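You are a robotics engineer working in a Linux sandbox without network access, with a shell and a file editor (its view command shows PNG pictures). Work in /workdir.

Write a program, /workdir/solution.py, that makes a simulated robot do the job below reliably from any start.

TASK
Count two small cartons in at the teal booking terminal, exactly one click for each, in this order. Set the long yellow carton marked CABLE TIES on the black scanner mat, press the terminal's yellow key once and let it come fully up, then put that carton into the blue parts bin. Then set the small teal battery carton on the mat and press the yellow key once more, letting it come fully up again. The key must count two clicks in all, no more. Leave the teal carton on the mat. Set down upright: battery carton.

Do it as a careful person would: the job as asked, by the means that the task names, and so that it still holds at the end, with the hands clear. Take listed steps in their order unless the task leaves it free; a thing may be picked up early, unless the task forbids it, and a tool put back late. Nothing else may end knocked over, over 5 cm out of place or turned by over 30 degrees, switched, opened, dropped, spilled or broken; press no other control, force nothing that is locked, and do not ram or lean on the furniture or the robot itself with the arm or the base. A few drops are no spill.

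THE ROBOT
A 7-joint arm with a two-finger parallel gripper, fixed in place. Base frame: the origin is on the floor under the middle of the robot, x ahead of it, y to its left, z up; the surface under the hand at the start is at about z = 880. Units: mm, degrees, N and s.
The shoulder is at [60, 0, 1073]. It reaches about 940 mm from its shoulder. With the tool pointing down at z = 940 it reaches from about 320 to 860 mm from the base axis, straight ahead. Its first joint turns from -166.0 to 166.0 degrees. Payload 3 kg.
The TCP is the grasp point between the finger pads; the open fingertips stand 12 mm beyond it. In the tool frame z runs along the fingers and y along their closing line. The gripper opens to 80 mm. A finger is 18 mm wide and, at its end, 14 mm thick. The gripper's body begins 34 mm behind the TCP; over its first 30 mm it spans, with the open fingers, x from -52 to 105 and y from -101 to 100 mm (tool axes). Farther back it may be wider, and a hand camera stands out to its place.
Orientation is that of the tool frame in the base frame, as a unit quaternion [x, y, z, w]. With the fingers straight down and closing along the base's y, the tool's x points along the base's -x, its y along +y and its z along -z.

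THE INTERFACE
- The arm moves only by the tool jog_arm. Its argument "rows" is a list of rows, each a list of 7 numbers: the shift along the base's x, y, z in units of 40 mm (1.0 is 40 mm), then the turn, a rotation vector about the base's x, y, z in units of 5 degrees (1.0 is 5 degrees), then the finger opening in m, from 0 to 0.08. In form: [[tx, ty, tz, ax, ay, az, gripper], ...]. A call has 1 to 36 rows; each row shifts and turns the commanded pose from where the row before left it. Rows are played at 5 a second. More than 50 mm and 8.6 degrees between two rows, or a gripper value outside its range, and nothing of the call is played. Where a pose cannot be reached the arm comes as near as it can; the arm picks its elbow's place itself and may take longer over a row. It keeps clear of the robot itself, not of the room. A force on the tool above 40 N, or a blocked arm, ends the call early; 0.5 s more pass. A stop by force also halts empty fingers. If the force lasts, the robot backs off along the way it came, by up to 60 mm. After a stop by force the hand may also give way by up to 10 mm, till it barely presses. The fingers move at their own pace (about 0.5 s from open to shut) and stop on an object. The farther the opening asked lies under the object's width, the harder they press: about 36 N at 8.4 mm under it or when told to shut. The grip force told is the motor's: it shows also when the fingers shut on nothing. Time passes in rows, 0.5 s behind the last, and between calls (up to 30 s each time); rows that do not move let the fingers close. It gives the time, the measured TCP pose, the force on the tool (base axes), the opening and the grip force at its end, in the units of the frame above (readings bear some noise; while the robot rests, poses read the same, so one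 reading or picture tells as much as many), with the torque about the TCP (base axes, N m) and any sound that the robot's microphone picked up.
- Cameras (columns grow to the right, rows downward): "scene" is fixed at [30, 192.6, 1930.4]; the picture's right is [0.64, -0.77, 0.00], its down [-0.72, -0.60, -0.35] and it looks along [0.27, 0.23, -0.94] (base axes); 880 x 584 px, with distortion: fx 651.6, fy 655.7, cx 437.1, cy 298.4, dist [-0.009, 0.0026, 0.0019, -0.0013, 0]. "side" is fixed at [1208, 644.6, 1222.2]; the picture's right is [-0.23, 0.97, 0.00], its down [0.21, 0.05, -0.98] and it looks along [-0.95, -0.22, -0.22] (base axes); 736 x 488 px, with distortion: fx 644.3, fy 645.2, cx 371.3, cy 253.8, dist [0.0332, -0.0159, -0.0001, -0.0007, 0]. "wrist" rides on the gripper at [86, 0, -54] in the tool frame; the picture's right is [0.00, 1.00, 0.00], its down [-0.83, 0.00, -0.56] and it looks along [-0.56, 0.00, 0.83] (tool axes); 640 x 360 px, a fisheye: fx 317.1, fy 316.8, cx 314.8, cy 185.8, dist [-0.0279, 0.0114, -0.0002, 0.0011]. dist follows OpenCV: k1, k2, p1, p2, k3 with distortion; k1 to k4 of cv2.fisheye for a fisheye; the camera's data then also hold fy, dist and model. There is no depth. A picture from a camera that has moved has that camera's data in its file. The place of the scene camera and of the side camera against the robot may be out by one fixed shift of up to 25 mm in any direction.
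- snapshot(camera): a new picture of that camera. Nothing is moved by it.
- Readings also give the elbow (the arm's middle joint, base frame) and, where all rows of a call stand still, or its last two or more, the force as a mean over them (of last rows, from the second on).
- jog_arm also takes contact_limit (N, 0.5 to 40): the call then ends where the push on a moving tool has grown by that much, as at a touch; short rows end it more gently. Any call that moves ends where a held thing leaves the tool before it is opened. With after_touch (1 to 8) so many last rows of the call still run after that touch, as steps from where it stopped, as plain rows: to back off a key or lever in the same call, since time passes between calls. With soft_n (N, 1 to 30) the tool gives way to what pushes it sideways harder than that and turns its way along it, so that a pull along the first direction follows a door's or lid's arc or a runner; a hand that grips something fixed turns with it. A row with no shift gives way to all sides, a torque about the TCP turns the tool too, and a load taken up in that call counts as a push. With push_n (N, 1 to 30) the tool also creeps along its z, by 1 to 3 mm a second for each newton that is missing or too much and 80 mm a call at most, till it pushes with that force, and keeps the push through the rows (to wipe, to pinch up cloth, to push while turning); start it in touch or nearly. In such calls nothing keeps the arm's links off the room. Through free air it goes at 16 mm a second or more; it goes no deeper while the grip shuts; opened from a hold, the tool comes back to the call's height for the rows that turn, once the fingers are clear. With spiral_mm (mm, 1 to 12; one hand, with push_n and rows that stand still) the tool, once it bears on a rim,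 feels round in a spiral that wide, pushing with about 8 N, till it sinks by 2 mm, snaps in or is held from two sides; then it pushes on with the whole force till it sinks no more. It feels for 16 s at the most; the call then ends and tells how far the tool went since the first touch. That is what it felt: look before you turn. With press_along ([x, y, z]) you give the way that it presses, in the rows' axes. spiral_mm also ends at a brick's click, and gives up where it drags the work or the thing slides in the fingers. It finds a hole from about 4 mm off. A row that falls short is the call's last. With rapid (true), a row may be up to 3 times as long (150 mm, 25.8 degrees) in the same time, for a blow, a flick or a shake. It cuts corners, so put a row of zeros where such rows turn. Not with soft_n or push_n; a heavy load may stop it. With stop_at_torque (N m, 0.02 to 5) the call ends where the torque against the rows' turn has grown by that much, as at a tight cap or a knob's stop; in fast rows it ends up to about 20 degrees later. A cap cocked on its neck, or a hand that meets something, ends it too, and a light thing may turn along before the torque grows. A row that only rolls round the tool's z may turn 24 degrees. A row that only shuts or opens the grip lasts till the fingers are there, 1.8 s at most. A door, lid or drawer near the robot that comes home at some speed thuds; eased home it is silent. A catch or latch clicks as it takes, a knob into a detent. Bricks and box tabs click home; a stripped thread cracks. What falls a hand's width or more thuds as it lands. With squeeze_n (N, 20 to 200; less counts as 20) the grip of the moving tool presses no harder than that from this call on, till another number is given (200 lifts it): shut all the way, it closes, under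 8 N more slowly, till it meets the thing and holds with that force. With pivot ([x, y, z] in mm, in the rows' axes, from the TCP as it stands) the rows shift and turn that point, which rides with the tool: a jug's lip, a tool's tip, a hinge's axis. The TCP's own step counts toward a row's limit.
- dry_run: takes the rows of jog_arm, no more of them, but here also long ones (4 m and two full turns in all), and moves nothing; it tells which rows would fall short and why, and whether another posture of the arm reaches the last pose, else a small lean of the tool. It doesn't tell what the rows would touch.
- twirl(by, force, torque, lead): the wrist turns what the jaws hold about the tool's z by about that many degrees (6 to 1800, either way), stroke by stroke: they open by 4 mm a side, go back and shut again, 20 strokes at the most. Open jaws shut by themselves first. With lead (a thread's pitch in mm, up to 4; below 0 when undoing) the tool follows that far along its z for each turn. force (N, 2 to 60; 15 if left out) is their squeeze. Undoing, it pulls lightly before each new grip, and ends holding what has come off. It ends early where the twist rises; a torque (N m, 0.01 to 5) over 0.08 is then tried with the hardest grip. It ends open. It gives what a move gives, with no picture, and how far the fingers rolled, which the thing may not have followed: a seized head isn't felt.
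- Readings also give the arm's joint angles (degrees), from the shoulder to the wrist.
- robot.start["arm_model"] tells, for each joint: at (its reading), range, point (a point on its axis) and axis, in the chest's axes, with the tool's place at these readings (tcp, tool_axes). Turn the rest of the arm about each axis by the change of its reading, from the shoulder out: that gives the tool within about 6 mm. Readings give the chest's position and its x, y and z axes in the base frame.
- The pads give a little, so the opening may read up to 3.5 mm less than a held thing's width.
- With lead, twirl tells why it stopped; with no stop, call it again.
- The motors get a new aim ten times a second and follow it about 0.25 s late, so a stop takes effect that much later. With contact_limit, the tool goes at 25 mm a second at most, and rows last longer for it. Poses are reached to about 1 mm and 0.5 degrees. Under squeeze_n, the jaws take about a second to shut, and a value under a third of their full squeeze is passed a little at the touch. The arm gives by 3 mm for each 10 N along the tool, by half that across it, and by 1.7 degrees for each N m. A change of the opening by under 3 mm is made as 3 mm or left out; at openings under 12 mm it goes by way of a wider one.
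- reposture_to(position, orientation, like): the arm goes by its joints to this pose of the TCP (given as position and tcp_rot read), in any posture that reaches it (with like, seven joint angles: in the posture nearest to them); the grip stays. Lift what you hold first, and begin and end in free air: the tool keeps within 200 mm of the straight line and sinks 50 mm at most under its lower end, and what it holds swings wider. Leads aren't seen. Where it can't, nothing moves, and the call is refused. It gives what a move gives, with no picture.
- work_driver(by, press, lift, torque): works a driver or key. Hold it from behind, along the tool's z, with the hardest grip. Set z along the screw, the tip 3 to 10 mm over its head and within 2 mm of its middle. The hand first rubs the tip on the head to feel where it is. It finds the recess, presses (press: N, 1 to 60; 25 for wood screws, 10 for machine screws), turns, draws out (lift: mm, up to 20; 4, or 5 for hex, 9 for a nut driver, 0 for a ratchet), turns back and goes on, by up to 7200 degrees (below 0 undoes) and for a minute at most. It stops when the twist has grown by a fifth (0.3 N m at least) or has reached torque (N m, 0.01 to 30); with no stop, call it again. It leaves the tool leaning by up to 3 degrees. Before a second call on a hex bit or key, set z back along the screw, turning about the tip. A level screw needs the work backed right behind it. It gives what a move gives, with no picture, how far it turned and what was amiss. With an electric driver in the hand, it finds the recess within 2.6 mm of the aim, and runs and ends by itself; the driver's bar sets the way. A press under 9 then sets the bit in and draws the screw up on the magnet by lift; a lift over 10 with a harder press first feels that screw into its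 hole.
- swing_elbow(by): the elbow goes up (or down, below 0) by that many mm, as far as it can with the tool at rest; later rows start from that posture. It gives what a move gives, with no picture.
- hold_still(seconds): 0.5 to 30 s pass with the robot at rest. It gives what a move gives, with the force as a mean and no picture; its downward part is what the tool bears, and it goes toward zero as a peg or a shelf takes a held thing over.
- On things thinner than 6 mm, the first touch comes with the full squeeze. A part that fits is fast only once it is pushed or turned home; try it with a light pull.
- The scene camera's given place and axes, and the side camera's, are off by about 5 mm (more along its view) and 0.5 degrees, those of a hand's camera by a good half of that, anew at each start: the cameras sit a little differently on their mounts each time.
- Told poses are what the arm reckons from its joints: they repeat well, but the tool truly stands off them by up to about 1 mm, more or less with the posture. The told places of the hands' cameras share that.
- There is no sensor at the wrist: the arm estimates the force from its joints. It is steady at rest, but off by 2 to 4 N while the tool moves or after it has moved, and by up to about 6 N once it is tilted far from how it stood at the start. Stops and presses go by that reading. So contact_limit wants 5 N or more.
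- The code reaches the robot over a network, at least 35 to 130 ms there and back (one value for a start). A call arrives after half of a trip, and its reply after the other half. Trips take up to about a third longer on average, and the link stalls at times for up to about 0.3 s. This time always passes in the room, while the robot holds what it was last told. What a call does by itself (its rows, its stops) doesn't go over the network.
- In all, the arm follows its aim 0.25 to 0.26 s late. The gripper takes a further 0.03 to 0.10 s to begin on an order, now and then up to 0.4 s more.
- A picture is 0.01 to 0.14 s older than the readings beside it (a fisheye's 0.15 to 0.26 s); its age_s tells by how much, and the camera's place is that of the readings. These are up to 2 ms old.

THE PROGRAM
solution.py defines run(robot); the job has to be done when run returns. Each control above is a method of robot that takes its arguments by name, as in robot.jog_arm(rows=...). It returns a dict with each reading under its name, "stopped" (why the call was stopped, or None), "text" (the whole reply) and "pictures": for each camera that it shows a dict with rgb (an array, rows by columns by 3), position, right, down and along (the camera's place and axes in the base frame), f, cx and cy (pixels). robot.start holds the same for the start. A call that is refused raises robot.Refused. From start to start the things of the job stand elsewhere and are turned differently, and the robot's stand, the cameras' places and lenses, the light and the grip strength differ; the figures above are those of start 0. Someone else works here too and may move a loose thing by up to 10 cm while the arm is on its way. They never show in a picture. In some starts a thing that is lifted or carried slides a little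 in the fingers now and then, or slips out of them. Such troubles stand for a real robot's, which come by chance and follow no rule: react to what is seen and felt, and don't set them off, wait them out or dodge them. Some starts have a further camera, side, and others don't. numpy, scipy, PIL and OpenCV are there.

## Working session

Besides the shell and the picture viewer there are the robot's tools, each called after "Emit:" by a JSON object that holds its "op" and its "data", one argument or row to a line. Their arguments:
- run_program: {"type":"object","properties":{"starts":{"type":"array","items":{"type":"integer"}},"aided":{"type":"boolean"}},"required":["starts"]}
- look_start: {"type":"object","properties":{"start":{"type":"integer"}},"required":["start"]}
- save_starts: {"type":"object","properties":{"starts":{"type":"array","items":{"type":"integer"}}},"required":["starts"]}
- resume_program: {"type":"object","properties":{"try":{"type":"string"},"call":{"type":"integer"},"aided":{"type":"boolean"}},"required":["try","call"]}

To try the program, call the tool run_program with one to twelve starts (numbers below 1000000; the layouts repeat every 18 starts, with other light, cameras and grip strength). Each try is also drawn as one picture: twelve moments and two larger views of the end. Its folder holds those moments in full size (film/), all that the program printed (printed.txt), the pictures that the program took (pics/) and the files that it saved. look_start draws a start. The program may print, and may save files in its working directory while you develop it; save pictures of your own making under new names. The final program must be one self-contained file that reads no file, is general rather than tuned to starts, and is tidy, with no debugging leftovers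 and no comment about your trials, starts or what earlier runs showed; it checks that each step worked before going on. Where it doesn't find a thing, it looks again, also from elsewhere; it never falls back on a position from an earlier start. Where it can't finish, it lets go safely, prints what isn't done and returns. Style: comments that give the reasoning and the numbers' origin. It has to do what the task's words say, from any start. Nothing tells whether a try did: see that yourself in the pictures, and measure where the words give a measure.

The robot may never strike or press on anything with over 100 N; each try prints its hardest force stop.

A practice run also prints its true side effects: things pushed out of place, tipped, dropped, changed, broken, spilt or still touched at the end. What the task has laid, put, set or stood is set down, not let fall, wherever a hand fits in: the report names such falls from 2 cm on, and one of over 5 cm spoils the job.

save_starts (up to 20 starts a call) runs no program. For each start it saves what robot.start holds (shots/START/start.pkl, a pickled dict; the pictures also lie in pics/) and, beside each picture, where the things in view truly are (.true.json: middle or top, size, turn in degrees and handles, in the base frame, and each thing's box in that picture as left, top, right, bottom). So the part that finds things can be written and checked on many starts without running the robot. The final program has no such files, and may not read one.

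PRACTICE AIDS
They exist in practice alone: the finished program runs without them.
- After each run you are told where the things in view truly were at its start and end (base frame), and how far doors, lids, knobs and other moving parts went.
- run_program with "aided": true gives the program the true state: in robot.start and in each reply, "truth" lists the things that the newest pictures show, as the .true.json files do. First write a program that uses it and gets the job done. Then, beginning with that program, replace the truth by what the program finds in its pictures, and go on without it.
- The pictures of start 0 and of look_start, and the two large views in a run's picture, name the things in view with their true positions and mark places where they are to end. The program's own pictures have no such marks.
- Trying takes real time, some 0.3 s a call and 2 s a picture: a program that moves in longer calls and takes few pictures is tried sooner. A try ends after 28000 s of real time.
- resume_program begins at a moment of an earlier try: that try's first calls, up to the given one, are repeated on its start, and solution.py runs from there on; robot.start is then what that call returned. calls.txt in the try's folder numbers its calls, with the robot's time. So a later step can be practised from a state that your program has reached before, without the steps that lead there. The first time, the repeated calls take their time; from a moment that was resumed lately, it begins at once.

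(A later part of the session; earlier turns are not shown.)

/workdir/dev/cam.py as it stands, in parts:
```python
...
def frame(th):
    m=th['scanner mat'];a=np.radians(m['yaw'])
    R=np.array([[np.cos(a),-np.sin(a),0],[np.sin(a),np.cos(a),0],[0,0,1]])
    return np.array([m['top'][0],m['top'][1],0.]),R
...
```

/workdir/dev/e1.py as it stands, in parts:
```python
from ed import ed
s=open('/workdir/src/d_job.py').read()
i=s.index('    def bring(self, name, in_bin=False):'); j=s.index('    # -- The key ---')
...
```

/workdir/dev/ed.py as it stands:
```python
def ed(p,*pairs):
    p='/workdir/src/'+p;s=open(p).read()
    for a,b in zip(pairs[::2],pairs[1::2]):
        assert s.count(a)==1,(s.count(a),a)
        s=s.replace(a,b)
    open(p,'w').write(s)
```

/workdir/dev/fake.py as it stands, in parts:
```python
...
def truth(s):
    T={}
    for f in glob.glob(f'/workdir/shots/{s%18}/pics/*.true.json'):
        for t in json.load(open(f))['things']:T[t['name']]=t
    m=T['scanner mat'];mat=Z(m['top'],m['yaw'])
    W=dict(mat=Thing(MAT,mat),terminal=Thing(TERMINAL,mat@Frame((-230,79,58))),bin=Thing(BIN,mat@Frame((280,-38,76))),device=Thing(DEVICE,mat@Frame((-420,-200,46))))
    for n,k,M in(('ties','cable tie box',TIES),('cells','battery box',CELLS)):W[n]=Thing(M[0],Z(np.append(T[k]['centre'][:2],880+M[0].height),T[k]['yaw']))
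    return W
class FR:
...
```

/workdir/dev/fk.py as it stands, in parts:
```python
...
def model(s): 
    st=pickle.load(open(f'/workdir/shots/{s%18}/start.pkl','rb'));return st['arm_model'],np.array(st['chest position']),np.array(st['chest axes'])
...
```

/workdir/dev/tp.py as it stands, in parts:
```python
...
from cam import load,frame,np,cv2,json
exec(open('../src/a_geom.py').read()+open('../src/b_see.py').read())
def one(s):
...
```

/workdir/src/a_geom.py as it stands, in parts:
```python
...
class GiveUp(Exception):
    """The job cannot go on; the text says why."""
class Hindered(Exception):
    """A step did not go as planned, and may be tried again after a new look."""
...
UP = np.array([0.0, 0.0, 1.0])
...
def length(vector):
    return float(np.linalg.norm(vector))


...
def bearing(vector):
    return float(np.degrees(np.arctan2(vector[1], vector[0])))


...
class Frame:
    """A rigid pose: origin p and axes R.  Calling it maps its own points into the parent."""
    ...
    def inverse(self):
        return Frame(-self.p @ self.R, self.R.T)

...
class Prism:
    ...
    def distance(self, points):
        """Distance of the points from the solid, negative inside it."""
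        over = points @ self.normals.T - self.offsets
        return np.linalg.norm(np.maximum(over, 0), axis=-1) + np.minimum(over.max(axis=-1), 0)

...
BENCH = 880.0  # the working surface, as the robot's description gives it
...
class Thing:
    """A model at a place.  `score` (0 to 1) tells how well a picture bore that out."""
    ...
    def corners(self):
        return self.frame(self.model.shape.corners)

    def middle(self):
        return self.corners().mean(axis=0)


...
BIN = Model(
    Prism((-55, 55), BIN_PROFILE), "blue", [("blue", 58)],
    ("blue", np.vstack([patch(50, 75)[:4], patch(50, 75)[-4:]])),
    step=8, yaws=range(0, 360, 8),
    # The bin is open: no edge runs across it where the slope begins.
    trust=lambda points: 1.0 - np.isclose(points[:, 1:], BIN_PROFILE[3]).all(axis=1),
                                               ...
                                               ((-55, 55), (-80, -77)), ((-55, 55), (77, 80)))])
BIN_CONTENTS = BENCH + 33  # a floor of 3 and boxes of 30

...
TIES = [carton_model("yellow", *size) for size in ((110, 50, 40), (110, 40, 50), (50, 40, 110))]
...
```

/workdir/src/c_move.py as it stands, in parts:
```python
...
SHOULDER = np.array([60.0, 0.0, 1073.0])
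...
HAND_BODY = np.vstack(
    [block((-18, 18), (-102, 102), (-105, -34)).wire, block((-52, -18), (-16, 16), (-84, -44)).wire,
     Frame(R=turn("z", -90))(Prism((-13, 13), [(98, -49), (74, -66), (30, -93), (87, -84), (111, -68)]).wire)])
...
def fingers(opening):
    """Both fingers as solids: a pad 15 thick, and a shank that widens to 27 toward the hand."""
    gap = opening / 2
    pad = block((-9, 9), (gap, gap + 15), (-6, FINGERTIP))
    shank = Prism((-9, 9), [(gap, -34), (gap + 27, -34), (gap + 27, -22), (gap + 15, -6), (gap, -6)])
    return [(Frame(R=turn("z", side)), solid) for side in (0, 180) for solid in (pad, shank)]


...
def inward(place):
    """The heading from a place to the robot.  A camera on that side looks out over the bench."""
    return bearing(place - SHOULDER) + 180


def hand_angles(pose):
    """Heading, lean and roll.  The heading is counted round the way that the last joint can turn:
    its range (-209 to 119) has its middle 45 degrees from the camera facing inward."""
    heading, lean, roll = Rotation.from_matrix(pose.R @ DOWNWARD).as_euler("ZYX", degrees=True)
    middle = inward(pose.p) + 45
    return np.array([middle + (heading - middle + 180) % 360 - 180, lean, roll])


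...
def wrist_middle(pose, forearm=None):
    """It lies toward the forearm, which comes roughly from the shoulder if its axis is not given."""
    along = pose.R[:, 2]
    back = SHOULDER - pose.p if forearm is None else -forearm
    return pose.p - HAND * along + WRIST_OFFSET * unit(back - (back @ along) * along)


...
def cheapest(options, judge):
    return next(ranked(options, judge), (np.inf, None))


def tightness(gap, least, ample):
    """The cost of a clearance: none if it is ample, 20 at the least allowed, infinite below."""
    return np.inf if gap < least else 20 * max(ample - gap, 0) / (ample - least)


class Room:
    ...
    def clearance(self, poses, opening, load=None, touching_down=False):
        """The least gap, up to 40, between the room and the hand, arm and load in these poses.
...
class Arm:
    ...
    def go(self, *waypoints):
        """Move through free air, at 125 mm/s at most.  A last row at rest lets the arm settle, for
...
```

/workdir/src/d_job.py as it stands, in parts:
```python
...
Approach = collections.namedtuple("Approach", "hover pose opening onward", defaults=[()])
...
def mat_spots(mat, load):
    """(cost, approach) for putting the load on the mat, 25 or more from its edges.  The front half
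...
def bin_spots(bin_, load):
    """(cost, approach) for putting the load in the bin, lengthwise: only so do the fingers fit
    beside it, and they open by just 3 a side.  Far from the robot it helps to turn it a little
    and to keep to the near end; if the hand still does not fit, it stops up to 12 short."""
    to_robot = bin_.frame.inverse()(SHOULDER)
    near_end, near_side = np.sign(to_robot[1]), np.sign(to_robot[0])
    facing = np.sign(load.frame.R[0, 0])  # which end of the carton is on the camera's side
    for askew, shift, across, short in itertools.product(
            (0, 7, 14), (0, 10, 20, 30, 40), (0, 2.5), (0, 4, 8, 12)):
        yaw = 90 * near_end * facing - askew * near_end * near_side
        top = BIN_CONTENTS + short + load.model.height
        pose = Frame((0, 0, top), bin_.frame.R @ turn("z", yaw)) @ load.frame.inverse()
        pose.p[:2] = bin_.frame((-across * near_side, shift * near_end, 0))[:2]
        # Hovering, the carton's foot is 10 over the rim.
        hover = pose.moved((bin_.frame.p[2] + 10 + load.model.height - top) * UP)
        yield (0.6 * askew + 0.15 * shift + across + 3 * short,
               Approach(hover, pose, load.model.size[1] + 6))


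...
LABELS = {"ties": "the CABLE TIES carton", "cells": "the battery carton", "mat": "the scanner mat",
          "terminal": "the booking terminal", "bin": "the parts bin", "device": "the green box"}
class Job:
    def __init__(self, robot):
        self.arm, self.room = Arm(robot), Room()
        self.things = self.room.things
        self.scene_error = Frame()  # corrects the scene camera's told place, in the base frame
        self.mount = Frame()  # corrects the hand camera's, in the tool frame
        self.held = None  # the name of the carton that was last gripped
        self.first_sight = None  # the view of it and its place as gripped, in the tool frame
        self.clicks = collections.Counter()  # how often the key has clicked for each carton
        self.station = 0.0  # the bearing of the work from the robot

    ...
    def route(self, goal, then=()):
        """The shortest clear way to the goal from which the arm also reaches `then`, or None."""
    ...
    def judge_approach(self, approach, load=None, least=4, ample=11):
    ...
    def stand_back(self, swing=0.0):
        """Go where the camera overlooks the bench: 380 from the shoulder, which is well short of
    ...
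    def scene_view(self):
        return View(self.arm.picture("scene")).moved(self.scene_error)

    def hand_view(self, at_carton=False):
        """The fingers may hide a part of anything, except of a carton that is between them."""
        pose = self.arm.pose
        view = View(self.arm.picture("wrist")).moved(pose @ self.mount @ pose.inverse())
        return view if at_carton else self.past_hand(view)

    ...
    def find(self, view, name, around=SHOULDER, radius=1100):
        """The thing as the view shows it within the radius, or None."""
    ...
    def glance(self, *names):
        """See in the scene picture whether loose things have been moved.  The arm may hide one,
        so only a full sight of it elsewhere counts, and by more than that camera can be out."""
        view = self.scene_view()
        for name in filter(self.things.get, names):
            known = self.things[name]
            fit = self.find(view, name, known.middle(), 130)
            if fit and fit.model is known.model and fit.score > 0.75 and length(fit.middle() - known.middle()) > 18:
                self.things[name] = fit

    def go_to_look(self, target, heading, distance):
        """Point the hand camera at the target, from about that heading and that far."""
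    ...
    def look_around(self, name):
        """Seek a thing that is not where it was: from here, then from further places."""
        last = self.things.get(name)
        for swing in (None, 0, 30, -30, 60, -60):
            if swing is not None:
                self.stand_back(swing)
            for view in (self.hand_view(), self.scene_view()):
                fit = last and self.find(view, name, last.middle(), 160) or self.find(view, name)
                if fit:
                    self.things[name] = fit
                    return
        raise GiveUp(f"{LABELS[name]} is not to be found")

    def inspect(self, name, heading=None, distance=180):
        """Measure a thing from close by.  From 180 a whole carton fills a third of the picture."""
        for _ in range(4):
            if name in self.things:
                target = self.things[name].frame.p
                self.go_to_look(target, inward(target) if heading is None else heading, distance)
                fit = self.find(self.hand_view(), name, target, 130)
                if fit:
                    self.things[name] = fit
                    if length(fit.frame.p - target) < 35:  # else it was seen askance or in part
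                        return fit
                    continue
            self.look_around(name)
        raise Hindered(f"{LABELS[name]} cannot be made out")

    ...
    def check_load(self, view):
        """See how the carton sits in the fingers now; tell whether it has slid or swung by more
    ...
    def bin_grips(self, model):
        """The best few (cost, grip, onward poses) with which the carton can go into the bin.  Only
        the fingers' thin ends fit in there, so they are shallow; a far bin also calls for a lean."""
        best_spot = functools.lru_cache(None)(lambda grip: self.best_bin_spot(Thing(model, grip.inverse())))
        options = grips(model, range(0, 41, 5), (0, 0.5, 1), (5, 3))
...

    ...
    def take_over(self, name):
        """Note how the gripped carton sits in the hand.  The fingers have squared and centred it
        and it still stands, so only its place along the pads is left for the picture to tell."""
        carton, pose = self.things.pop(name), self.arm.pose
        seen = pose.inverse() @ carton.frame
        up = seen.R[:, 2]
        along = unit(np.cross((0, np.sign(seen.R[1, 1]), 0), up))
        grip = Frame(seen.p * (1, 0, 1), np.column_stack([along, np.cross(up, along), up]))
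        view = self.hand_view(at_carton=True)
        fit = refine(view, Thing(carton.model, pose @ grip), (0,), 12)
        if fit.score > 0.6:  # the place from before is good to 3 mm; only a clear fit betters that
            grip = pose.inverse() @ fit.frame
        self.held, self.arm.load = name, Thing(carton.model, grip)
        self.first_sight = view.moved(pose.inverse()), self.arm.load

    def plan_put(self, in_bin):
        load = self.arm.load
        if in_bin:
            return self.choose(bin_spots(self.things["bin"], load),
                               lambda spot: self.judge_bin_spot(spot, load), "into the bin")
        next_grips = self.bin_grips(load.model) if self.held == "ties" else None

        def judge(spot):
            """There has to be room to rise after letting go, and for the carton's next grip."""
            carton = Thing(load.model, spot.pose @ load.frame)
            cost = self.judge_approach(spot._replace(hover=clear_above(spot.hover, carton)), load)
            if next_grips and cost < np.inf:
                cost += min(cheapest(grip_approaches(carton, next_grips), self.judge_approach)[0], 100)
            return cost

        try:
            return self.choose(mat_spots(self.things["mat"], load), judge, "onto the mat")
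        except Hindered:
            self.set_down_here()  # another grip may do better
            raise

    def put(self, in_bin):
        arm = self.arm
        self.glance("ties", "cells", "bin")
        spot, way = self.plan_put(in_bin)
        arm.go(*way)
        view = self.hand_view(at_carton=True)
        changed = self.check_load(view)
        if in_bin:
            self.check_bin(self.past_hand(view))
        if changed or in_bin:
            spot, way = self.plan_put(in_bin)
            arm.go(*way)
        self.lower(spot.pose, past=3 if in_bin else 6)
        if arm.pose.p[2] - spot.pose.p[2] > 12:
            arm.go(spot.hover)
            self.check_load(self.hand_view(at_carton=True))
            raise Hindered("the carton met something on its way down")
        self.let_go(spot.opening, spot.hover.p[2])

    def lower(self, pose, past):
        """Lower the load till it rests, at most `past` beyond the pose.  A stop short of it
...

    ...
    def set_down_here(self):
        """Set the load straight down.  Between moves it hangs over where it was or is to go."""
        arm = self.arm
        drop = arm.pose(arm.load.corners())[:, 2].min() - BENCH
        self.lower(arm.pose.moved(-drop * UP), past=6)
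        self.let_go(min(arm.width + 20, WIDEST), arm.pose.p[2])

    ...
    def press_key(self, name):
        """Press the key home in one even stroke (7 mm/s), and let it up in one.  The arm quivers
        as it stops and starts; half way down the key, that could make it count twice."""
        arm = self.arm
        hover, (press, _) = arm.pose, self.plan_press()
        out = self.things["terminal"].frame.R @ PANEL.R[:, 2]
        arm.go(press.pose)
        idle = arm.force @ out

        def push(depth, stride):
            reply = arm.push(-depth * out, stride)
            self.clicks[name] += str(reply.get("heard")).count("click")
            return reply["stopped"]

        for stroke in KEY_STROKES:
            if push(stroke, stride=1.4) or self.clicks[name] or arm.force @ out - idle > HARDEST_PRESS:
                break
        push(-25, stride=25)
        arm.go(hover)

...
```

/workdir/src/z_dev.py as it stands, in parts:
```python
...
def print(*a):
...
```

```bash
cd /workdir; cat dev/build.sh dev/ed.py; sh dev/build.sh; cmp solution.py /tmp/solution_031.py && echo same; cat dev/fake.py
```

```text
cd /workdir; if [ "$1" = final ]; then cat src/[a-y]_*.py > solution.py; else cat src/[a-z]_*.py > solution.py; fi; python3 -m py_compile solution.py; rm -rf __pycache__
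def ed(p,*pairs):
    p='/workdir/src/'+p;s=open(p).read()
    for a,b in zip(pairs[::2],pairs[1::2]):
        assert s.count(a)==1,(s.count(a),a)
        s=s.replace(a,b)
    open(p,'w').write(s)
same
"""fake.py a b : planning test with a kinematic fake world"""
from fk import *
import json,time
Z=lambda p,y:Frame(p,turn('z',y))
def truth(s):
    T={}
    for f in glob.glob(f'/workdir/shots/{s%18}/pics/*.true.json'):
        for t in json.load(open(f))['things']:T[t['name']]=t
    m=T['scanner mat'];mat=Z(m['top'],m['yaw'])
    W=dict(mat=Thing(MAT,mat),terminal=Thing(TERMINAL,mat@Frame((-230,79,58))),bin=Thing(BIN,mat@Frame((280,-38,76))),device=Thing(DEVICE,mat@Frame((-420,-200,46))))
    for n,k,M in(('ties','cable tie box',TIES),('cells','battery box',CELLS)):W[n]=Thing(M[0],Z(np.append(T[k]['centre'][:2],880+M[0].height),T[k]['yaw']))
    return W
class FR:
    class Refused(Exception):pass
    def __init__(s,st):s.start=st
def one(seed,wild):
    rng=np.random.default_rng(seed);W=truth(seed);st=pickle.load(open(f'/workdir/shots/{seed%18}/start.pkl','rb'))
    J=Job(FR(st));A=J.arm;msgs=[];log=[]
    def noisy(n,e=1.):
        t=W[n];return Thing(t.model,Frame(t.frame.p+np.append(rng.normal(0,e,2),0),t.frame.R@turn('z',rng.normal(0,.4*e))),.9)
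    def shove(n):
        t=W[n]
        for _ in range(50):
            a=rng.uniform(0,6.28);p=t.frame.p+rng.uniform(40,100)*np.array([np.cos(a),np.sin(a),0]);c=Thing(t.model,Z(p,bearing(t.frame.R[:,0])+rng.uniform(-30,30)))
            if n!='bin':c.frame.p[2]=J.surface(p)+t.model.height if 'mat' in J.things else p[2]
            if W['mat'].frame.inverse()(p)[1]>-330 and all(so.distance(o.frame.inverse()(c.frame(c.model.shape.wire))).min()>15 for k,o in W.items() if k!=n for so in o.model.solids):W[n]=c;return
    if wild:
        for n in('ties','cells'):
            if rng.random()<.7:shove(n)
        if rng.random()<.3*(wild>1):shove('bin')
    def jog(poses,**k):A.pose=poses[-1];A.width=A.opening if A.opening else A.width;return {'stopped':None}
    A.jog=jog;A.can_follow=lambda w:True;A.raise_elbow=lambda:None
    def feel(goal,gently=0):
        if A.load:
            inb=length((goal.p-W['bin'].frame.p)[:2])<80;low=(goal@A.load.frame)(A.load.model.shape.corners)[:,2].min()
            goal=goal.moved(max((BIN_CONTENTS if inb else 884)-low,0)*UP)
        A.pose=goal;return False
    A.feel=feel
    def setf(o):
        if A.load and o:
            f=A.pose@A.load.frame;inb=length((f.p-W['bin'].frame.p)[:2])<80
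            W[J.held]=Thing(A.load.model,Z(np.append(f.p[:2],(BIN_CONTENTS if inb else 884)+A.load.model.height),bearing(f.R[:,0])))
            if wild and not inb and rng.random()<.4:shove(J.held)
        A.load=None;A.opening=A.width=o
        if o==0:
            for n in('ties','cells'):
                if length(W[n].frame.p-A.pose.p)<45:A.width=W[n].model.size[1]-.5
    A.set_fingers=setf
    J.hand_view=J.scene_view=lambda **k:None;J.past_hand=lambda v:v
    J.find=lambda v,n,*a:noisy(n)
    def survey():
        J.station=bearing((W['mat'].frame.p+W['terminal'].middle())/2-SHOULDER);J.stand_back();J.things.update({n:noisy(n) for n in('mat','terminal')})
        for sw in(55,-55):J.go_to_look(W['mat'].frame((0,-50,0)),inward(W['mat'].frame.p)+sw,330)
        J.things.update({n:noisy(n) for n in W});return True
    J.survey=survey
    J.confirm=lambda n,v:noisy(n)
    def take(n):
        J.things.pop(n);J.held=n;g=A.pose.inverse()@W[n].frame;g.p[1]=0;A.load=Thing(W[n].model,g)
    J.take_over=take
    def check_load(v):
        if wild and rng.random()<.3:
            A.load.frame=Frame((rng.normal(0,2),0,rng.uniform(0,5)),turn('y',rng.normal(0,4)))@A.load.frame;return True
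    J.check_load=check_load
    J.check_bin=lambda v:J.things.update(bin=noisy('bin',1.2))
    J.measure_key=lambda v:None
    def press(n):
        h=A.pose;J.plan_press();J.clicks[n]+=1
    J.press_key=press
    def inbin():
        J.things.pop('ties',None);b=J.things['bin'].frame;J.go_to_look(b.p,bearing(np.sign(b.inverse()(SHOULDER)[1])*b.R[:,1]),240);J.things['ties']=noisy('ties');return length((W['ties'].frame.p-b.p)[:2])<80
    J.in_bin=inbin
    J.glance=lambda *n:[J.things.update({k:noisy(k)}) for k in n if k in J.things and length(W[k].frame.p-J.things[k].frame.p)>18]
    ch=J.choose
    def choose(o,j,p):
        t=time.time()
        try:r=ch(o,j,p)
        finally:log.append((round(time.time()-t,1),p))
        if V:print(p,r[0].pose.p.round(),hand_angles(r[0].pose).round(),round(length(wrist_middle(r[0].pose)-SHOULDER)),log[-1][0])
        return r
    J.choose=choose
    globals()['print2']=msgs.append;t=time.time();ok=True
    import io
    buf=io.StringIO()
    with contextlib.redirect_stdout(sys.stdout if V else buf):
        try:
            for task,step in J.steps():J.persist(task,step)
        except GiveUp as e:ok=False;print('GIVEUP',task)
    print(seed,seed%18,'OK' if ok else 'FAIL',f'{time.time()-t:.0f}s',max(log),buf.getvalue().replace('\n',' ').replace('Hindered: no clear way','NCW')[:110],'' if ok else {k:(W[k].frame.p[:2].round().tolist(),round(bearing(W[k].frame.R[:,0])),round(length(W[k].frame.p[:2]))) for k in('ties','cells','bin')},flush=True)
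V=False
if __name__=='__main__':
    a,b,w=map(int,sys.argv[1:4]);V=b==a+1
    for s in range(a,b,int(sys.argv[4]) if len(sys.argv)>4 else 1):one(s,w)
```

```bash
cd /workdir/dev; cat > /tmp/binm.py <<'E'
import sys;sys.path.insert(0,'/workdir/dev')
from fake import *
for s in range(18):
    W=truth(s);st=pickle.load(open(f'/workdir/shots/{s}/start.pkl','rb'));J=Job(FR(st));J.things.update({k:W[k] for k in('mat','terminal','bin')})
    out=[]
    for c,g,(hov,pose) in J.bin_grips(TIES[0])[:2]:
        load=Thing(TIES[0],g.inverse());b=W['bin'].frame.inverse()
        cl=min(so.distance(b((pose@load.frame)(load.model.shape.wire))).min() for so in BIN.solids)
        f=b@pose@load.frame
        tips=np.vstack([fr(so.wire) for fr,so in fingers(56)])
        out.append(f"lean{hand_angles(pose)[1]:.0f} sh{g.p[0]:.0f} d{-g.p[2]:.0f} | y{f.p[1]:.0f} x{f.p[0]:.1f} ask{(bearing(f.R[:,0])%180)-90:.0f} short{(pose@load.frame).p[2]-953:.0f} load{cl:.1f} body{min(so.distance(b(pose(HAND_BODY))).min() for so in BIN.solids):.1f} tips{min(so.distance(b(pose(tips))).min() for so in BIN.solids):.1f} sp{length(wrist_middle(pose)-SHOULDER):.0f}")
    print(s,round(length((W['bin'].frame.p-SHOULDER)[:2])),'  ||  '.join(out))
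# the state of run 031 start 251 after the touch
W=truth(17);J=Job(FR(pickle.load(open('/workdir/shots/17/start.pkl','rb'))));J.things.update({k:W[k] for k in('mat','terminal','bin','cells')})
E=lambda p,e:Frame(p,Rotation.from_euler('ZYX',e,degrees=True).as_matrix())
load=Thing(TIES[0],E((-8.9,0,-11),(0,9.3,0))@E((-15.1,0,4.3),(180,-34.9,-180)))
c,sp=cheapest(mat_spots(W['mat'],load),lambda s:J.judge_approach(s,load));print(c,sp and hand_angles(sp.pose))
o=min(mat_spots(W['mat'],load),key=lambda x:x[0])[1];print(hand_angles(o.pose),o.pose.p,J.room.clearance([o.pose],70,load,True))
E
OMP_NUM_THREADS=1 python3 /tmp/binm.py
```

```text
0 837 lean20 sh0 d5 | y-10 x-0.0 ask0 short0 load12.0 body13.8 tips1.8 sp703  ||  lean15 sh15 d5 | y-15 x-0.0 ask0 short0 load7.0 body16.2 tips3.0 sp702
1 764 lean0 sh0 d5 | y0 x0.0 ask0 short0 load22.0 body22.0 tips3.6 sp681  ||  lean5 sh0 d5 | y0 x-0.0 ask0 short0 load22.0 body20.3 tips3.2 sp668
2 837 lean20 sh0 d5 | y-10 x-0.0 ask0 short0 load12.0 body13.8 tips1.8 sp703  ||  lean15 sh15 d5 | y-15 x-0.0 ask0 short0 load7.0 body16.2 tips3.0 sp702
3 856 lean30 sh0 d5 | y-10 x-0.0 ask0 short4 load12.0 body12.5 tips3.0 sp704  ||  lean25 sh0 d5 | y-0 x2.5 ask-14 short4 load11.9 body15.2 tips3.7 sp707
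4 800 lean5 sh0 d5 | y0 x-0.0 ask0 short0 load22.0 body20.3 tips3.2 sp703  ||  lean10 sh0 d5 | y-0 x0.0 ask0 short0 load22.0 body18.4 tips3.0 sp690
5 806 lean5 sh0 d5 | y-10 x-0.0 ask0 short0 load12.0 body20.3 tips3.2 sp700  ||  lean10 sh0 d5 | y-0 x0.0 ask0 short0 load22.0 body18.4 tips3.0 sp694
6 905 lean35 sh15 d5 | y-15 x6.1 ask-14 short4 load2.1 body9.5 tips1.6 sp710  ||  lean35 sh30 d5 | y-10 x3.7 ask-7 short4 load9.1 body9.5 tips1.5 sp710
7 781 lean0 sh0 d5 | y0 x0.0 ask0 short0 load22.0 body22.0 tips3.6 sp698  ||  lean5 sh0 d5 | y0 x-0.0 ask0 short0 load22.0 body20.3 tips3.2 sp685
8 800 lean5 sh0 d5 | y0 x-0.0 ask0 short0 load22.0 body20.3 tips3.2 sp704  ||  lean10 sh0 d5 | y-0 x0.0 ask0 short0 load22.0 body18.4 tips3.0 sp692
9 856 lean30 sh0 d5 | y-10 x-0.0 ask0 short4 load12.0 body12.5 tips3.0 sp704  ||  lean25 sh0 d5 | y-0 x2.5 ask-14 short4 load11.9 body15.2 tips3.7 sp707
10 834 lean15 sh0 d5 | y-20 x-0.0 ask0 short0 load2.0 body16.2 tips3.0 sp700  ||  lean20 sh0 d5 | y0 x-0.0 ask0 short0 load22.0 body13.8 tips1.8 sp702
11 657 lean0 sh0 d5 | y0 x0.0 ask0 short0 load22.0 body22.0 tips3.6 sp575  ||  lean5 sh0 d5 | y0 x-0.0 ask0 short0 load22.0 body20.3 tips3.2 sp556
12 837 lean20 sh0 d5 | y-10 x-0.0 ask0 short0 load12.0 body13.8 tips1.8 sp703  ||  lean15 sh15 d5 | y-15 x-0.0 ask0 short0 load7.0 body16.2 tips3.0 sp702
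13 835 lean15 sh0 d5 | y-20 x-0.0 ask0 short0 load2.0 body16.2 tips3.0 sp701  ||  lean20 sh0 d5 | y0 x-0.0 ask0 short0 load22.0 body13.8 tips1.8 sp703
14 837 lean15 sh0 d5 | y-10 x-0.0 ask0 short0 load12.0 body16.2 tips3.0 sp706  ||  lean20 sh0 d5 | y0 x-0.0 ask0 short0 load22.0 body13.8 tips1.8 sp701
15 801 lean5 sh0 d5 | y-10 x-0.0 ask0 short0 load12.0 body20.3 tips3.2 sp699  ||  lean10 sh0 d5 | y-0 x0.0 ask0 short0 load22.0 body18.4 tips3.0 sp693
16 870 lean30 sh0 d5 | y-10 x0.0 ask0 short4 load12.0 body12.5 tips3.0 sp709  ||  lean25 sh0 d5 | y-10 x2.5 ask-14 short4 load7.6 body15.2 tips3.7 sp708
17 905 lean35 sh15 d5 | y-15 x6.1 ask-14 short4 load2.1 body9.5 tips1.6 sp710  ||  lean35 sh30 d5 | y-10 x3.7 ask-7 short4 load9.1 body9.5 tips1.5 sp710
inf None
[240.   44.2   0. ] [413.22189557 616.25997875 904.79646428] -12.397096027204725
```

```bash
cd /workdir; grep -h "jog !!" runs/0{19,20,21,22,23,24,25,26,31}_*/dev.txt 2>/dev/null | cut -c1-230 | head -40; grep -l "jog !!" runs/*/dev.txt | wc -l; ls -d runs/*/dev.txt | wc -l; grep -h "check_load True" -B1 runs/0{24,25,26,31}_*/dev.txt | cut -c1-150
```

```text
  87.8 jog !! Slipped('the carton left the fingers') ('stopped in row 3: the held thing left the tool; the commanded pose is now the measured one', 31.5, [636.7, 182.3, 951.3])
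 122.0 jog !! Slipped('the carton left the fingers') ('stopped in row 7: the held thing left the tool; the commanded pose is now the measured one', 4.6, [284.5, 532.9, 952.7])
  37.5 jog !! Slipped('the carton left the fingers') ('stopped in row 11: the held thing left the tool; the commanded pose is now the measured one', 32.3, [628.7, -321.0, 941.0])
  51.7 jog !! Slipped('the carton left the fingers') ('stopped in row 3: the held thing left the tool; the commanded pose is now the measured one', 36.1, [632.6, -320.5, 939.9])
  95.2 jog !! Slipped('the carton left the fingers') ('stopped in row 6: the held thing left the tool; the commanded pose is now the measured one', 30.2, [540.7, -448.5, 985.3])
 147.2 jog !! Slipped('the carton left the fingers') ('stopped in row 5: the held thing left the tool; the commanded pose is now the measured one', 9.2, [430.2, -215.6, 957.6])
 164.1 jog !! Slipped('the carton left the fingers') ('stopped in row 6: the held thing left the tool; the commanded pose is now the measured one', 10.5, [473.2, -246.0, 952.2])
  31.1 jog !! Slipped('the carton left the fingers') ('stopped in row 4: the held thing left the tool; the commanded pose is now the measured one', 25.8, [602.6, -188.7, 938.8])
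  53.6 jog !! Slipped('the carton left the fingers') ('stopped in row 9: the held thing left the tool; the commanded pose is now the measured one', 26.6, [629.1, -310.6, 938.9])
  29.9 jog !! Slipped('the carton left the fingers') ('stopped in row 3: the held thing left the tool; the commanded pose is now the measured one', 40.0, [88.4, 428.8, 936.6])
 100.9 jog !! Slipped('the carton left the fingers') ('stopped in row 3: the held thing left the tool; the commanded pose is now the measured one', 34.5, [338.9, 477.2, 981.8])
  27.1 jog !! Slipped('the carton left the fingers') ('stopped in row 3: the held thing left the tool; the commanded pose is now the measured one', 41.4, [134.5, 537.9, 936.5])
  92.3 jog !! Slipped('the carton left the fingers') ('stopped in row 4: the held thing left the tool; the commanded pose is now the measured one', 25.6, [497.8, 502.1, 973.7])
 115.0 jog !! Slipped('the carton left the fingers') ('stopped in row 5: the held thing left the tool; the commanded pose is now the measured one', 19.1, [522.1, 498.7, 975.9])
 114.7 jog !! Slipped('the carton left the fingers') ('stopped in row 10: the held thing left the tool; the commanded pose is now the measured one', 20.8, [635.6, 182.5, 954.6])
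 116.4 jog !! Slipped('the carton left the fingers') ('stopped in row 6: the held thing left the tool; the commanded pose is now the measured one', 8.2, [384.7, 439.2, 953.3])
 132.3 jog !! Slipped('the carton left the fingers') ('stopped in row 3: the held thing left the tool; the commanded pose is now the measured one', 17.0, [395.2, 372.2, 950.5])
 148.0 jog !! Slipped('the carton left the fingers') ('stopped in row 5: the held thing left the tool; the commanded pose is now the measured one', 6.3, [377.9, 468.0, 953.4])
 164.0 jog !! Slipped('the carton left the fingers') ('stopped in row 3: the held thing left the tool; the commanded pose is now the measured one', 20.4, [384.4, 405.5, 950.6])
  81.3 jog !! Slipped('the carton left the fingers') ('stopped in row 3: the held thing left the tool; the commanded pose is now the measured one', 40.1, [705.9, 113.4, 951.4])
 107.1 jog !! Slipped('the carton left the fingers') ('stopped in row 5: the held thing left the tool; the commanded pose is now the measured one', 25.2, [750.9, 27.8, 976.4])
 130.5 jog !! Slipped('the carton left the fingers') ('stopped in row 5: the held thing left the tool; the commanded pose is now the measured one', 15.1, [776.2, -20.4, 984.3])
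10
34
 127.6   print s0.97 moved [1.0, -0.0, 3.0] [0.0, -1.3, 0.0]
 127.6 check_load True #26 ('ties', 0) s1.00 [600.0, 538.6, 1006.1] [90.2, -1.4, 0.0]
--
  84.0   print s0.67 moved [-8.9, 0.0, -11.0] [0.0, 9.3, -0.0]
  84.0 check_load True #18 ('ties', 0) s1.00 [713.1, 616.3, 1020.7] [76.1, 9.6, 0.2]grep: runs/026_*/dev.txt: No such file or directory
```

```bash
cd /workdir/dev; python3 - <<'E'
from ed import ed
ed('a_geom.py',
'''BIN_CONTENTS = BENCH + 33''','''BIN_INSIDE = (52, 77)  # half of its width and length
BIN_CONTENTS = BENCH + 33''')
ed('d_job.py',
# play of the carton in the bin
'''    and to keep to the near end; if the hand still does not fit, it stops up to 12 short."""
    to_robot = bin_.frame.inverse()(SHOULDER)
''','''    and to keep to the near end; if the hand still does not fit, it stops up to 12 short.  The
    carton keeps at least 4 from the walls, twice the error of the bin's measured place."""
    to_bin = bin_.frame.inverse()
    to_robot = to_bin(SHOULDER)
''',
'''            (0, 7, 14), (0, 10, 20, 30, 40), (0, 2.5), (0, 4, 8, 12)):''',
'''            (0, 7, 14), range(0, 46, 5), (0, 2.5), (0, 4, 8, 12)):''',
'''        # Hovering, the carton's foot is 10 over the rim.
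        hover = pose.moved((bin_.frame.p[2] + 10 + load.model.height - top) * UP)
        yield (0.6 * askew + 0.15 * shift + across + 3 * short,
               Approach(hover, pose, load.model.size[1] + 6))
''','''        play = (BIN_INSIDE - np.abs((to_bin @ pose)(load.corners())[:, :2])).min()
        if play >= 4:
            # Hovering, the carton's foot is 10 over the rim.
            hover = pose.moved((bin_.frame.p[2] + 10 + load.model.height - top) * UP)
            yield (0.6 * askew + 0.15 * shift + across + 3 * short + tightness(play, 4, 10),
                   Approach(hover, pose, load.model.size[1] + 6))
''',
# state
'''        self.held = None  # the name of the carton that was last gripped
''','''        self.glimpsed = {}  # the loose things as the scene camera last showed them
        self.held = None  # the name of the carton that was last gripped
        self.taken_from = None  # the hand's pose at that grip
''',
'''        """See in the scene picture whether loose things have been moved.  The arm may hide one,
        so only a full sight of it elsewhere counts, and by more than that camera can be out."""
        view = self.scene_view()
        for name in filter(self.things.get, names):
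            known = self.things[name]
            fit = self.find(view, name, known.middle(), 130)
            if fit and fit.model is known.model and fit.score > 0.75 and length(fit.middle() - known.middle()) > 18:
                self.things[name] = fit
''','''        """Those of the things that the scene picture shows to have been moved.  The arm may hide
        one, so only a full sight of it elsewhere counts.  That camera can be out by 15, so the
        sight has to differ from its own last one as well as from the measured place."""
        view, moved = self.scene_view(), []
        for name in filter(self.things.get, names):
            known = self.things[name]
            fit = self.find(view, name, known.middle(), 130)
            if fit and fit.model is known.model and fit.score > 0.75:
                earlier = (known, self.glimpsed.get(name, known))
                self.glimpsed[name] = fit
                if all(length(fit.frame.p - thing.frame.p) > 18 for thing in earlier):
                    self.things[name] = fit
                    moved.append(name)
        return moved
''',
'''        """Seek a thing that is not where it was: from here, then from further places."""
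        last = self.things.get(name)
        for swing in (None, 0, 30, -30, 60, -60):
            if swing is not None:
                self.stand_back(swing)
            for view in (self.hand_view(), self.scene_view()):
                fit = last and self.find(view, name, last.middle(), 160) or self.find(view, name)
                if fit:
                    self.things[name] = fit
                    return
        raise GiveUp(f"{LABELS[name]} is not to be found")
''','''        """Seek a thing that is not where it was: from here, and from further places till there
        is a clear sight of it.  Near its last place the search is the more thorough."""
        regions = [(SHOULDER, 1100)]
        if name in self.things:
            regions.append((self.things[name].middle(), 160))
        fits = []
        for swing in (None, 0, 30, -30, 60, -60):
            with contextlib.suppress(Hindered):
                if swing is not None:
                    self.stand_back(swing)
                for view, region in itertools.product((self.hand_view(), self.scene_view()), regions):
                    fits += filter(None, [self.find(view, name, *region)])
            if any(fit.score > 0.7 for fit in fits):
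                break
        if not fits:
            raise GiveUp(f"{LABELS[name]} is not to be found")
        self.things[name] = max(fits, key=lambda fit: fit.score)
''',
'''            if name in self.things:
                target = self.things[name].frame.p
                self.go_to_look(target, inward(target) if heading is None else heading, distance)
                fit = self.find(self.hand_view(), name, target, 130)
                if fit:
                    self.things[name] = fit
                    if length(fit.frame.p - target) < 35:  # else it was seen askance or in part
                        return fit
                    continue
            self.look_around(name)
''','''            target, fit = self.things[name].frame.p, None
            with contextlib.suppress(Hindered):  # a place that is out of all reach was a false sight
                self.go_to_look(target, inward(target) if heading is None else heading, distance)
                fit = self.find(self.hand_view(), name, target, 130)
            if not fit:
                self.look_around(name)
                continue
            self.things[name] = fit
            if length(fit.frame.p - target) < 35:  # else it was seen askance or in part
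                return
''',
'''        self.held, self.arm.load = name, Thing(carton.model, grip)
''','''        self.held, self.taken_from, self.arm.load = name, pose, Thing(carton.model, grip)
''',
'''            self.set_down_here()  # another grip may do better
            raise
''','''            # Another grip may do better.  Where this one was taken, the hand is known to fit.
            way = self.route(self.taken_from.moved(32 * UP))
            if way:
                self.arm.go(*way)
                self.set_down_here()
            raise
''',
'''        self.glance("ties", "cells", "bin")
''','''        if "bin" in self.glance("ties", "cells", "bin") and in_bin:
            raise Hindered("the parts bin has been moved")
''',
'''        self.lower(spot.pose, past=3 if in_bin else 6)
        if arm.pose.p[2] - spot.pose.p[2] > 12:
''','''        planned = spot.pose(arm.load.corners())
        self.lower(spot.pose, past=3 if in_bin else 6)
        # A carton that catches on something stops the hand early, or swings round in the fingers.
        self.check_load(self.hand_view(at_carton=True))
        if (arm.pose(arm.load.corners()) - planned)[:, 2].max() > 12:
''',
'''        """Set the load straight down.  Between moves it hangs over where it was or is to go."""
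''','''        """Set the load down on whatever is straight below it."""
''',
'''one even stroke (7 mm/s)''','''one even stroke (14 mm/s)''',
'''push(stroke, stride=1.4)''','''push(stroke, stride=2.75)''',
)
E
grep -n "self.inspect(" ../src/d_job.py; OMP_NUM_THREADS=1 python3 /tmp/binm.py | cut -c1-200 | head -18; nproc
```

```text
378:        self.inspect(name, hand_angles(handier)[0])
521:        self.inspect(name)
529:        self.inspect("bin", distance=240)
611:            self.inspect("cells")
0 837 lean20 sh0 d5 | y-5 x-0.0 ask0 short0 load17.0 body13.8 tips1.8 sp706  ||  lean15 sh15 d5 | y-10 x-0.0 ask0 short0 load12.0 body16.2 tips3.0 sp705
1 764 lean0 sh0 d5 | y0 x0.0 ask0 short0 load22.0 body22.0 tips3.6 sp681  ||  lean5 sh0 d5 | y0 x-0.0 ask0 short0 load22.0 body20.3 tips3.2 sp668
2 837 lean20 sh0 d5 | y-5 x-0.0 ask0 short0 load17.0 body13.8 tips1.8 sp706  ||  lean15 sh15 d5 | y-10 x-0.0 ask0 short0 load12.0 body16.2 tips3.0 sp705
3 856 lean30 sh0 d5 | y-5 x-0.0 ask0 short4 load17.0 body12.5 tips3.0 sp707  ||  lean25 sh0 d5 | y-5 x0.0 ask-7 short8 load14.4 body19.2 tips5.0 sp708
4 800 lean5 sh0 d5 | y0 x-0.0 ask0 short0 load22.0 body20.3 tips3.2 sp703  ||  lean10 sh0 d5 | y-0 x0.0 ask0 short0 load22.0 body18.4 tips3.0 sp690
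5 806 lean5 sh0 d5 | y-5 x-0.0 ask0 short0 load17.0 body20.3 tips3.2 sp704  ||  lean10 sh0 d5 | y-0 x0.0 ask0 short0 load22.0 body18.4 tips3.0 sp694
6 905 lean40 sh15 d5 | y-10 x1.8 ask-7 short12 load9.3 body14.5 tips5.1 sp711  ||  lean35 sh30 d5 | y-10 x3.7 ask-7 short4 load9.1 body9.5 tips1.5 sp710
7 781 lean0 sh0 d5 | y0 x0.0 ask0 short0 load22.0 body22.0 tips3.6 sp698  ||  lean5 sh0 d5 | y0 x-0.0 ask0 short0 load22.0 body20.3 tips3.2 sp685
8 800 lean5 sh0 d5 | y0 x-0.0 ask0 short0 load22.0 body20.3 tips3.2 sp704  ||  lean10 sh0 d5 | y-0 x0.0 ask0 short0 load22.0 body18.4 tips3.0 sp692
9 856 lean30 sh0 d5 | y-5 x-0.0 ask0 short4 load17.0 body12.5 tips3.0 sp707  ||  lean25 sh0 d5 | y-5 x0.0 ask-7 short8 load14.4 body19.2 tips5.0 sp708
10 834 lean20 sh0 d5 | y0 x-0.0 ask0 short0 load22.0 body13.8 tips1.8 sp702  ||  lean15 sh15 d5 | y-0 x-0.0 ask0 short0 load22.0 body16.2 tips3.0 sp703
11 657 lean0 sh0 d5 | y0 x0.0 ask0 short0 load22.0 body22.0 tips3.6 sp575  ||  lean5 sh0 d5 | y0 x-0.0 ask0 short0 load22.0 body20.3 tips3.2 sp556
12 837 lean20 sh0 d5 | y-5 x-0.0 ask0 short0 load17.0 body13.8 tips1.8 sp706  ||  lean15 sh15 d5 | y-10 x-0.0 ask0 short0 load12.0 body16.2 tips3.0 sp705
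13 835 lean20 sh0 d5 | y0 x-0.0 ask0 short0 load22.0 body13.8 tips1.8 sp703  ||  lean15 sh15 d5 | y-0 x-0.0 ask0 short0 load22.0 body16.2 tips3.0 sp704
14 837 lean15 sh0 d5 | y-10 x-0.0 ask0 short0 load12.0 body16.2 tips3.0 sp706  ||  lean20 sh0 d5 | y0 x-0.0 ask0 short0 load22.0 body13.8 tips1.8 sp701
15 801 lean5 sh0 d5 | y-5 x-0.0 ask0 short0 load17.0 body20.3 tips3.2 sp702  ||  lean10 sh0 d5 | y-0 x0.0 ask0 short0 load22.0 body18.4 tips3.0 sp693
16 870 lean30 sh0 d5 | y-10 x0.0 ask0 short4 load12.0 body12.5 tips3.0 sp709  ||  lean30 sh15 d5 | y5 x-0.0 ask0 short4 load17.0 body12.5 tips3.0 sp709
17 905 lean40 sh15 d5 | y-10 x1.8 ask-7 short12 load9.3 body14.5 tips5.1 sp711  ||  lean35 sh30 d5 | y-10 x3.7 ask-7 short4 load9.1 body9.5 tips1.5 sp710
2
```

```bash
cd /workdir/dev; sed -i 's/J.things.pop(n);J.held=n;/J.things.pop(n);J.held=n;J.taken_from=A.pose;/' fake.py; (OMP_NUM_THREADS=1 timeout 560 python3 fake.py 0 18 0 > /tmp/f0.txt 2>&1 &  OMP_NUM_THREADS=1 timeout 560 python3 fake.py 18 42 2 > /tmp/f1.txt 2>&1; wait); cut -c1-200 /tmp/f0.txt /tmp/f1.txt; sh build.sh
```

```text
0 0 OK 6s (0.5, 'into the bin')  
1 1 OK 3s (0.8, 'into the bin')  
2 2 OK 7s (0.5, 'into the bin')  
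3 3 OK 8s (0.4, 'into the bin')  
4 4 OK 4s (0.8, 'into the bin')  
5 5 OK 4s (0.5, 'to look from')  
6 6 OK 4s (0.4, 'onto the mat')  
7 7 OK 4s (0.8, 'into the bin')  
8 8 OK 4s (0.7, 'into the bin')  
9 9 OK 7s (0.4, 'into the bin')  
10 10 OK 6s (0.5, 'into the bin')  
11 11 OK 3s (0.4, 'into the bin')  
12 12 OK 7s (0.5, 'into the bin')  
13 13 OK 7s (0.5, 'into the bin')  
14 14 OK 7s (0.7, 'to look from')  
15 15 OK 4s (0.7, 'into the bin')  
16 16 OK 7s (0.3, 'into the bin')  
17 17 OK 4s (0.3, 'into the bin')  
18 0 OK 7s (0.7, 'into the bin')  
19 1 OK 3s (0.7, 'into the bin')  
20 2 OK 5s (0.5, 'to look from')  
21 3 OK 11s (0.4, 'to look from')  
22 4 OK 3s (0.2, 'onto the mat')  
23 5 OK 4s (0.5, 'to look from')  
24 6 OK 4s (0.3, 'into the bin')  
25 7 OK 4s (0.6, 'into the bin')  
26 8 OK 4s (0.6, 'into the bin')  
27 9 OK 16s (0.4, 'into the bin') Still to do: set the CABLE TIES carton on the mat.  
28 10 OK 7s (0.5, 'into the bin')  
29 11 OK 5s (0.9, 'to look from')  
30 12 OK 9s (0.5, 'into the bin')  
31 13 OK 4s (0.4, 'to look from')  
32 14 OK 7s (0.7, 'to look from')  
33 15 OK 4s (0.5, 'into the bin')  
34 16 OK 7s (0.5, 'into the bin')  
35 17 OK 5s (0.3, 'to grip the CABLE TIES carton') Still to do: set the battery carton on the mat.  
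36 0 OK 8s (0.7, 'into the bin')  
37 1 OK 3s (0.6, 'into the bin')  
38 2 OK 4s (0.5, 'into the bin')  
39 3 OK 11s (0.6, 'into the bin')  
40 4 OK 5s (0.8, 'into the bin')  
41 5 OK 3s (0.4, 'into the bin')  
```

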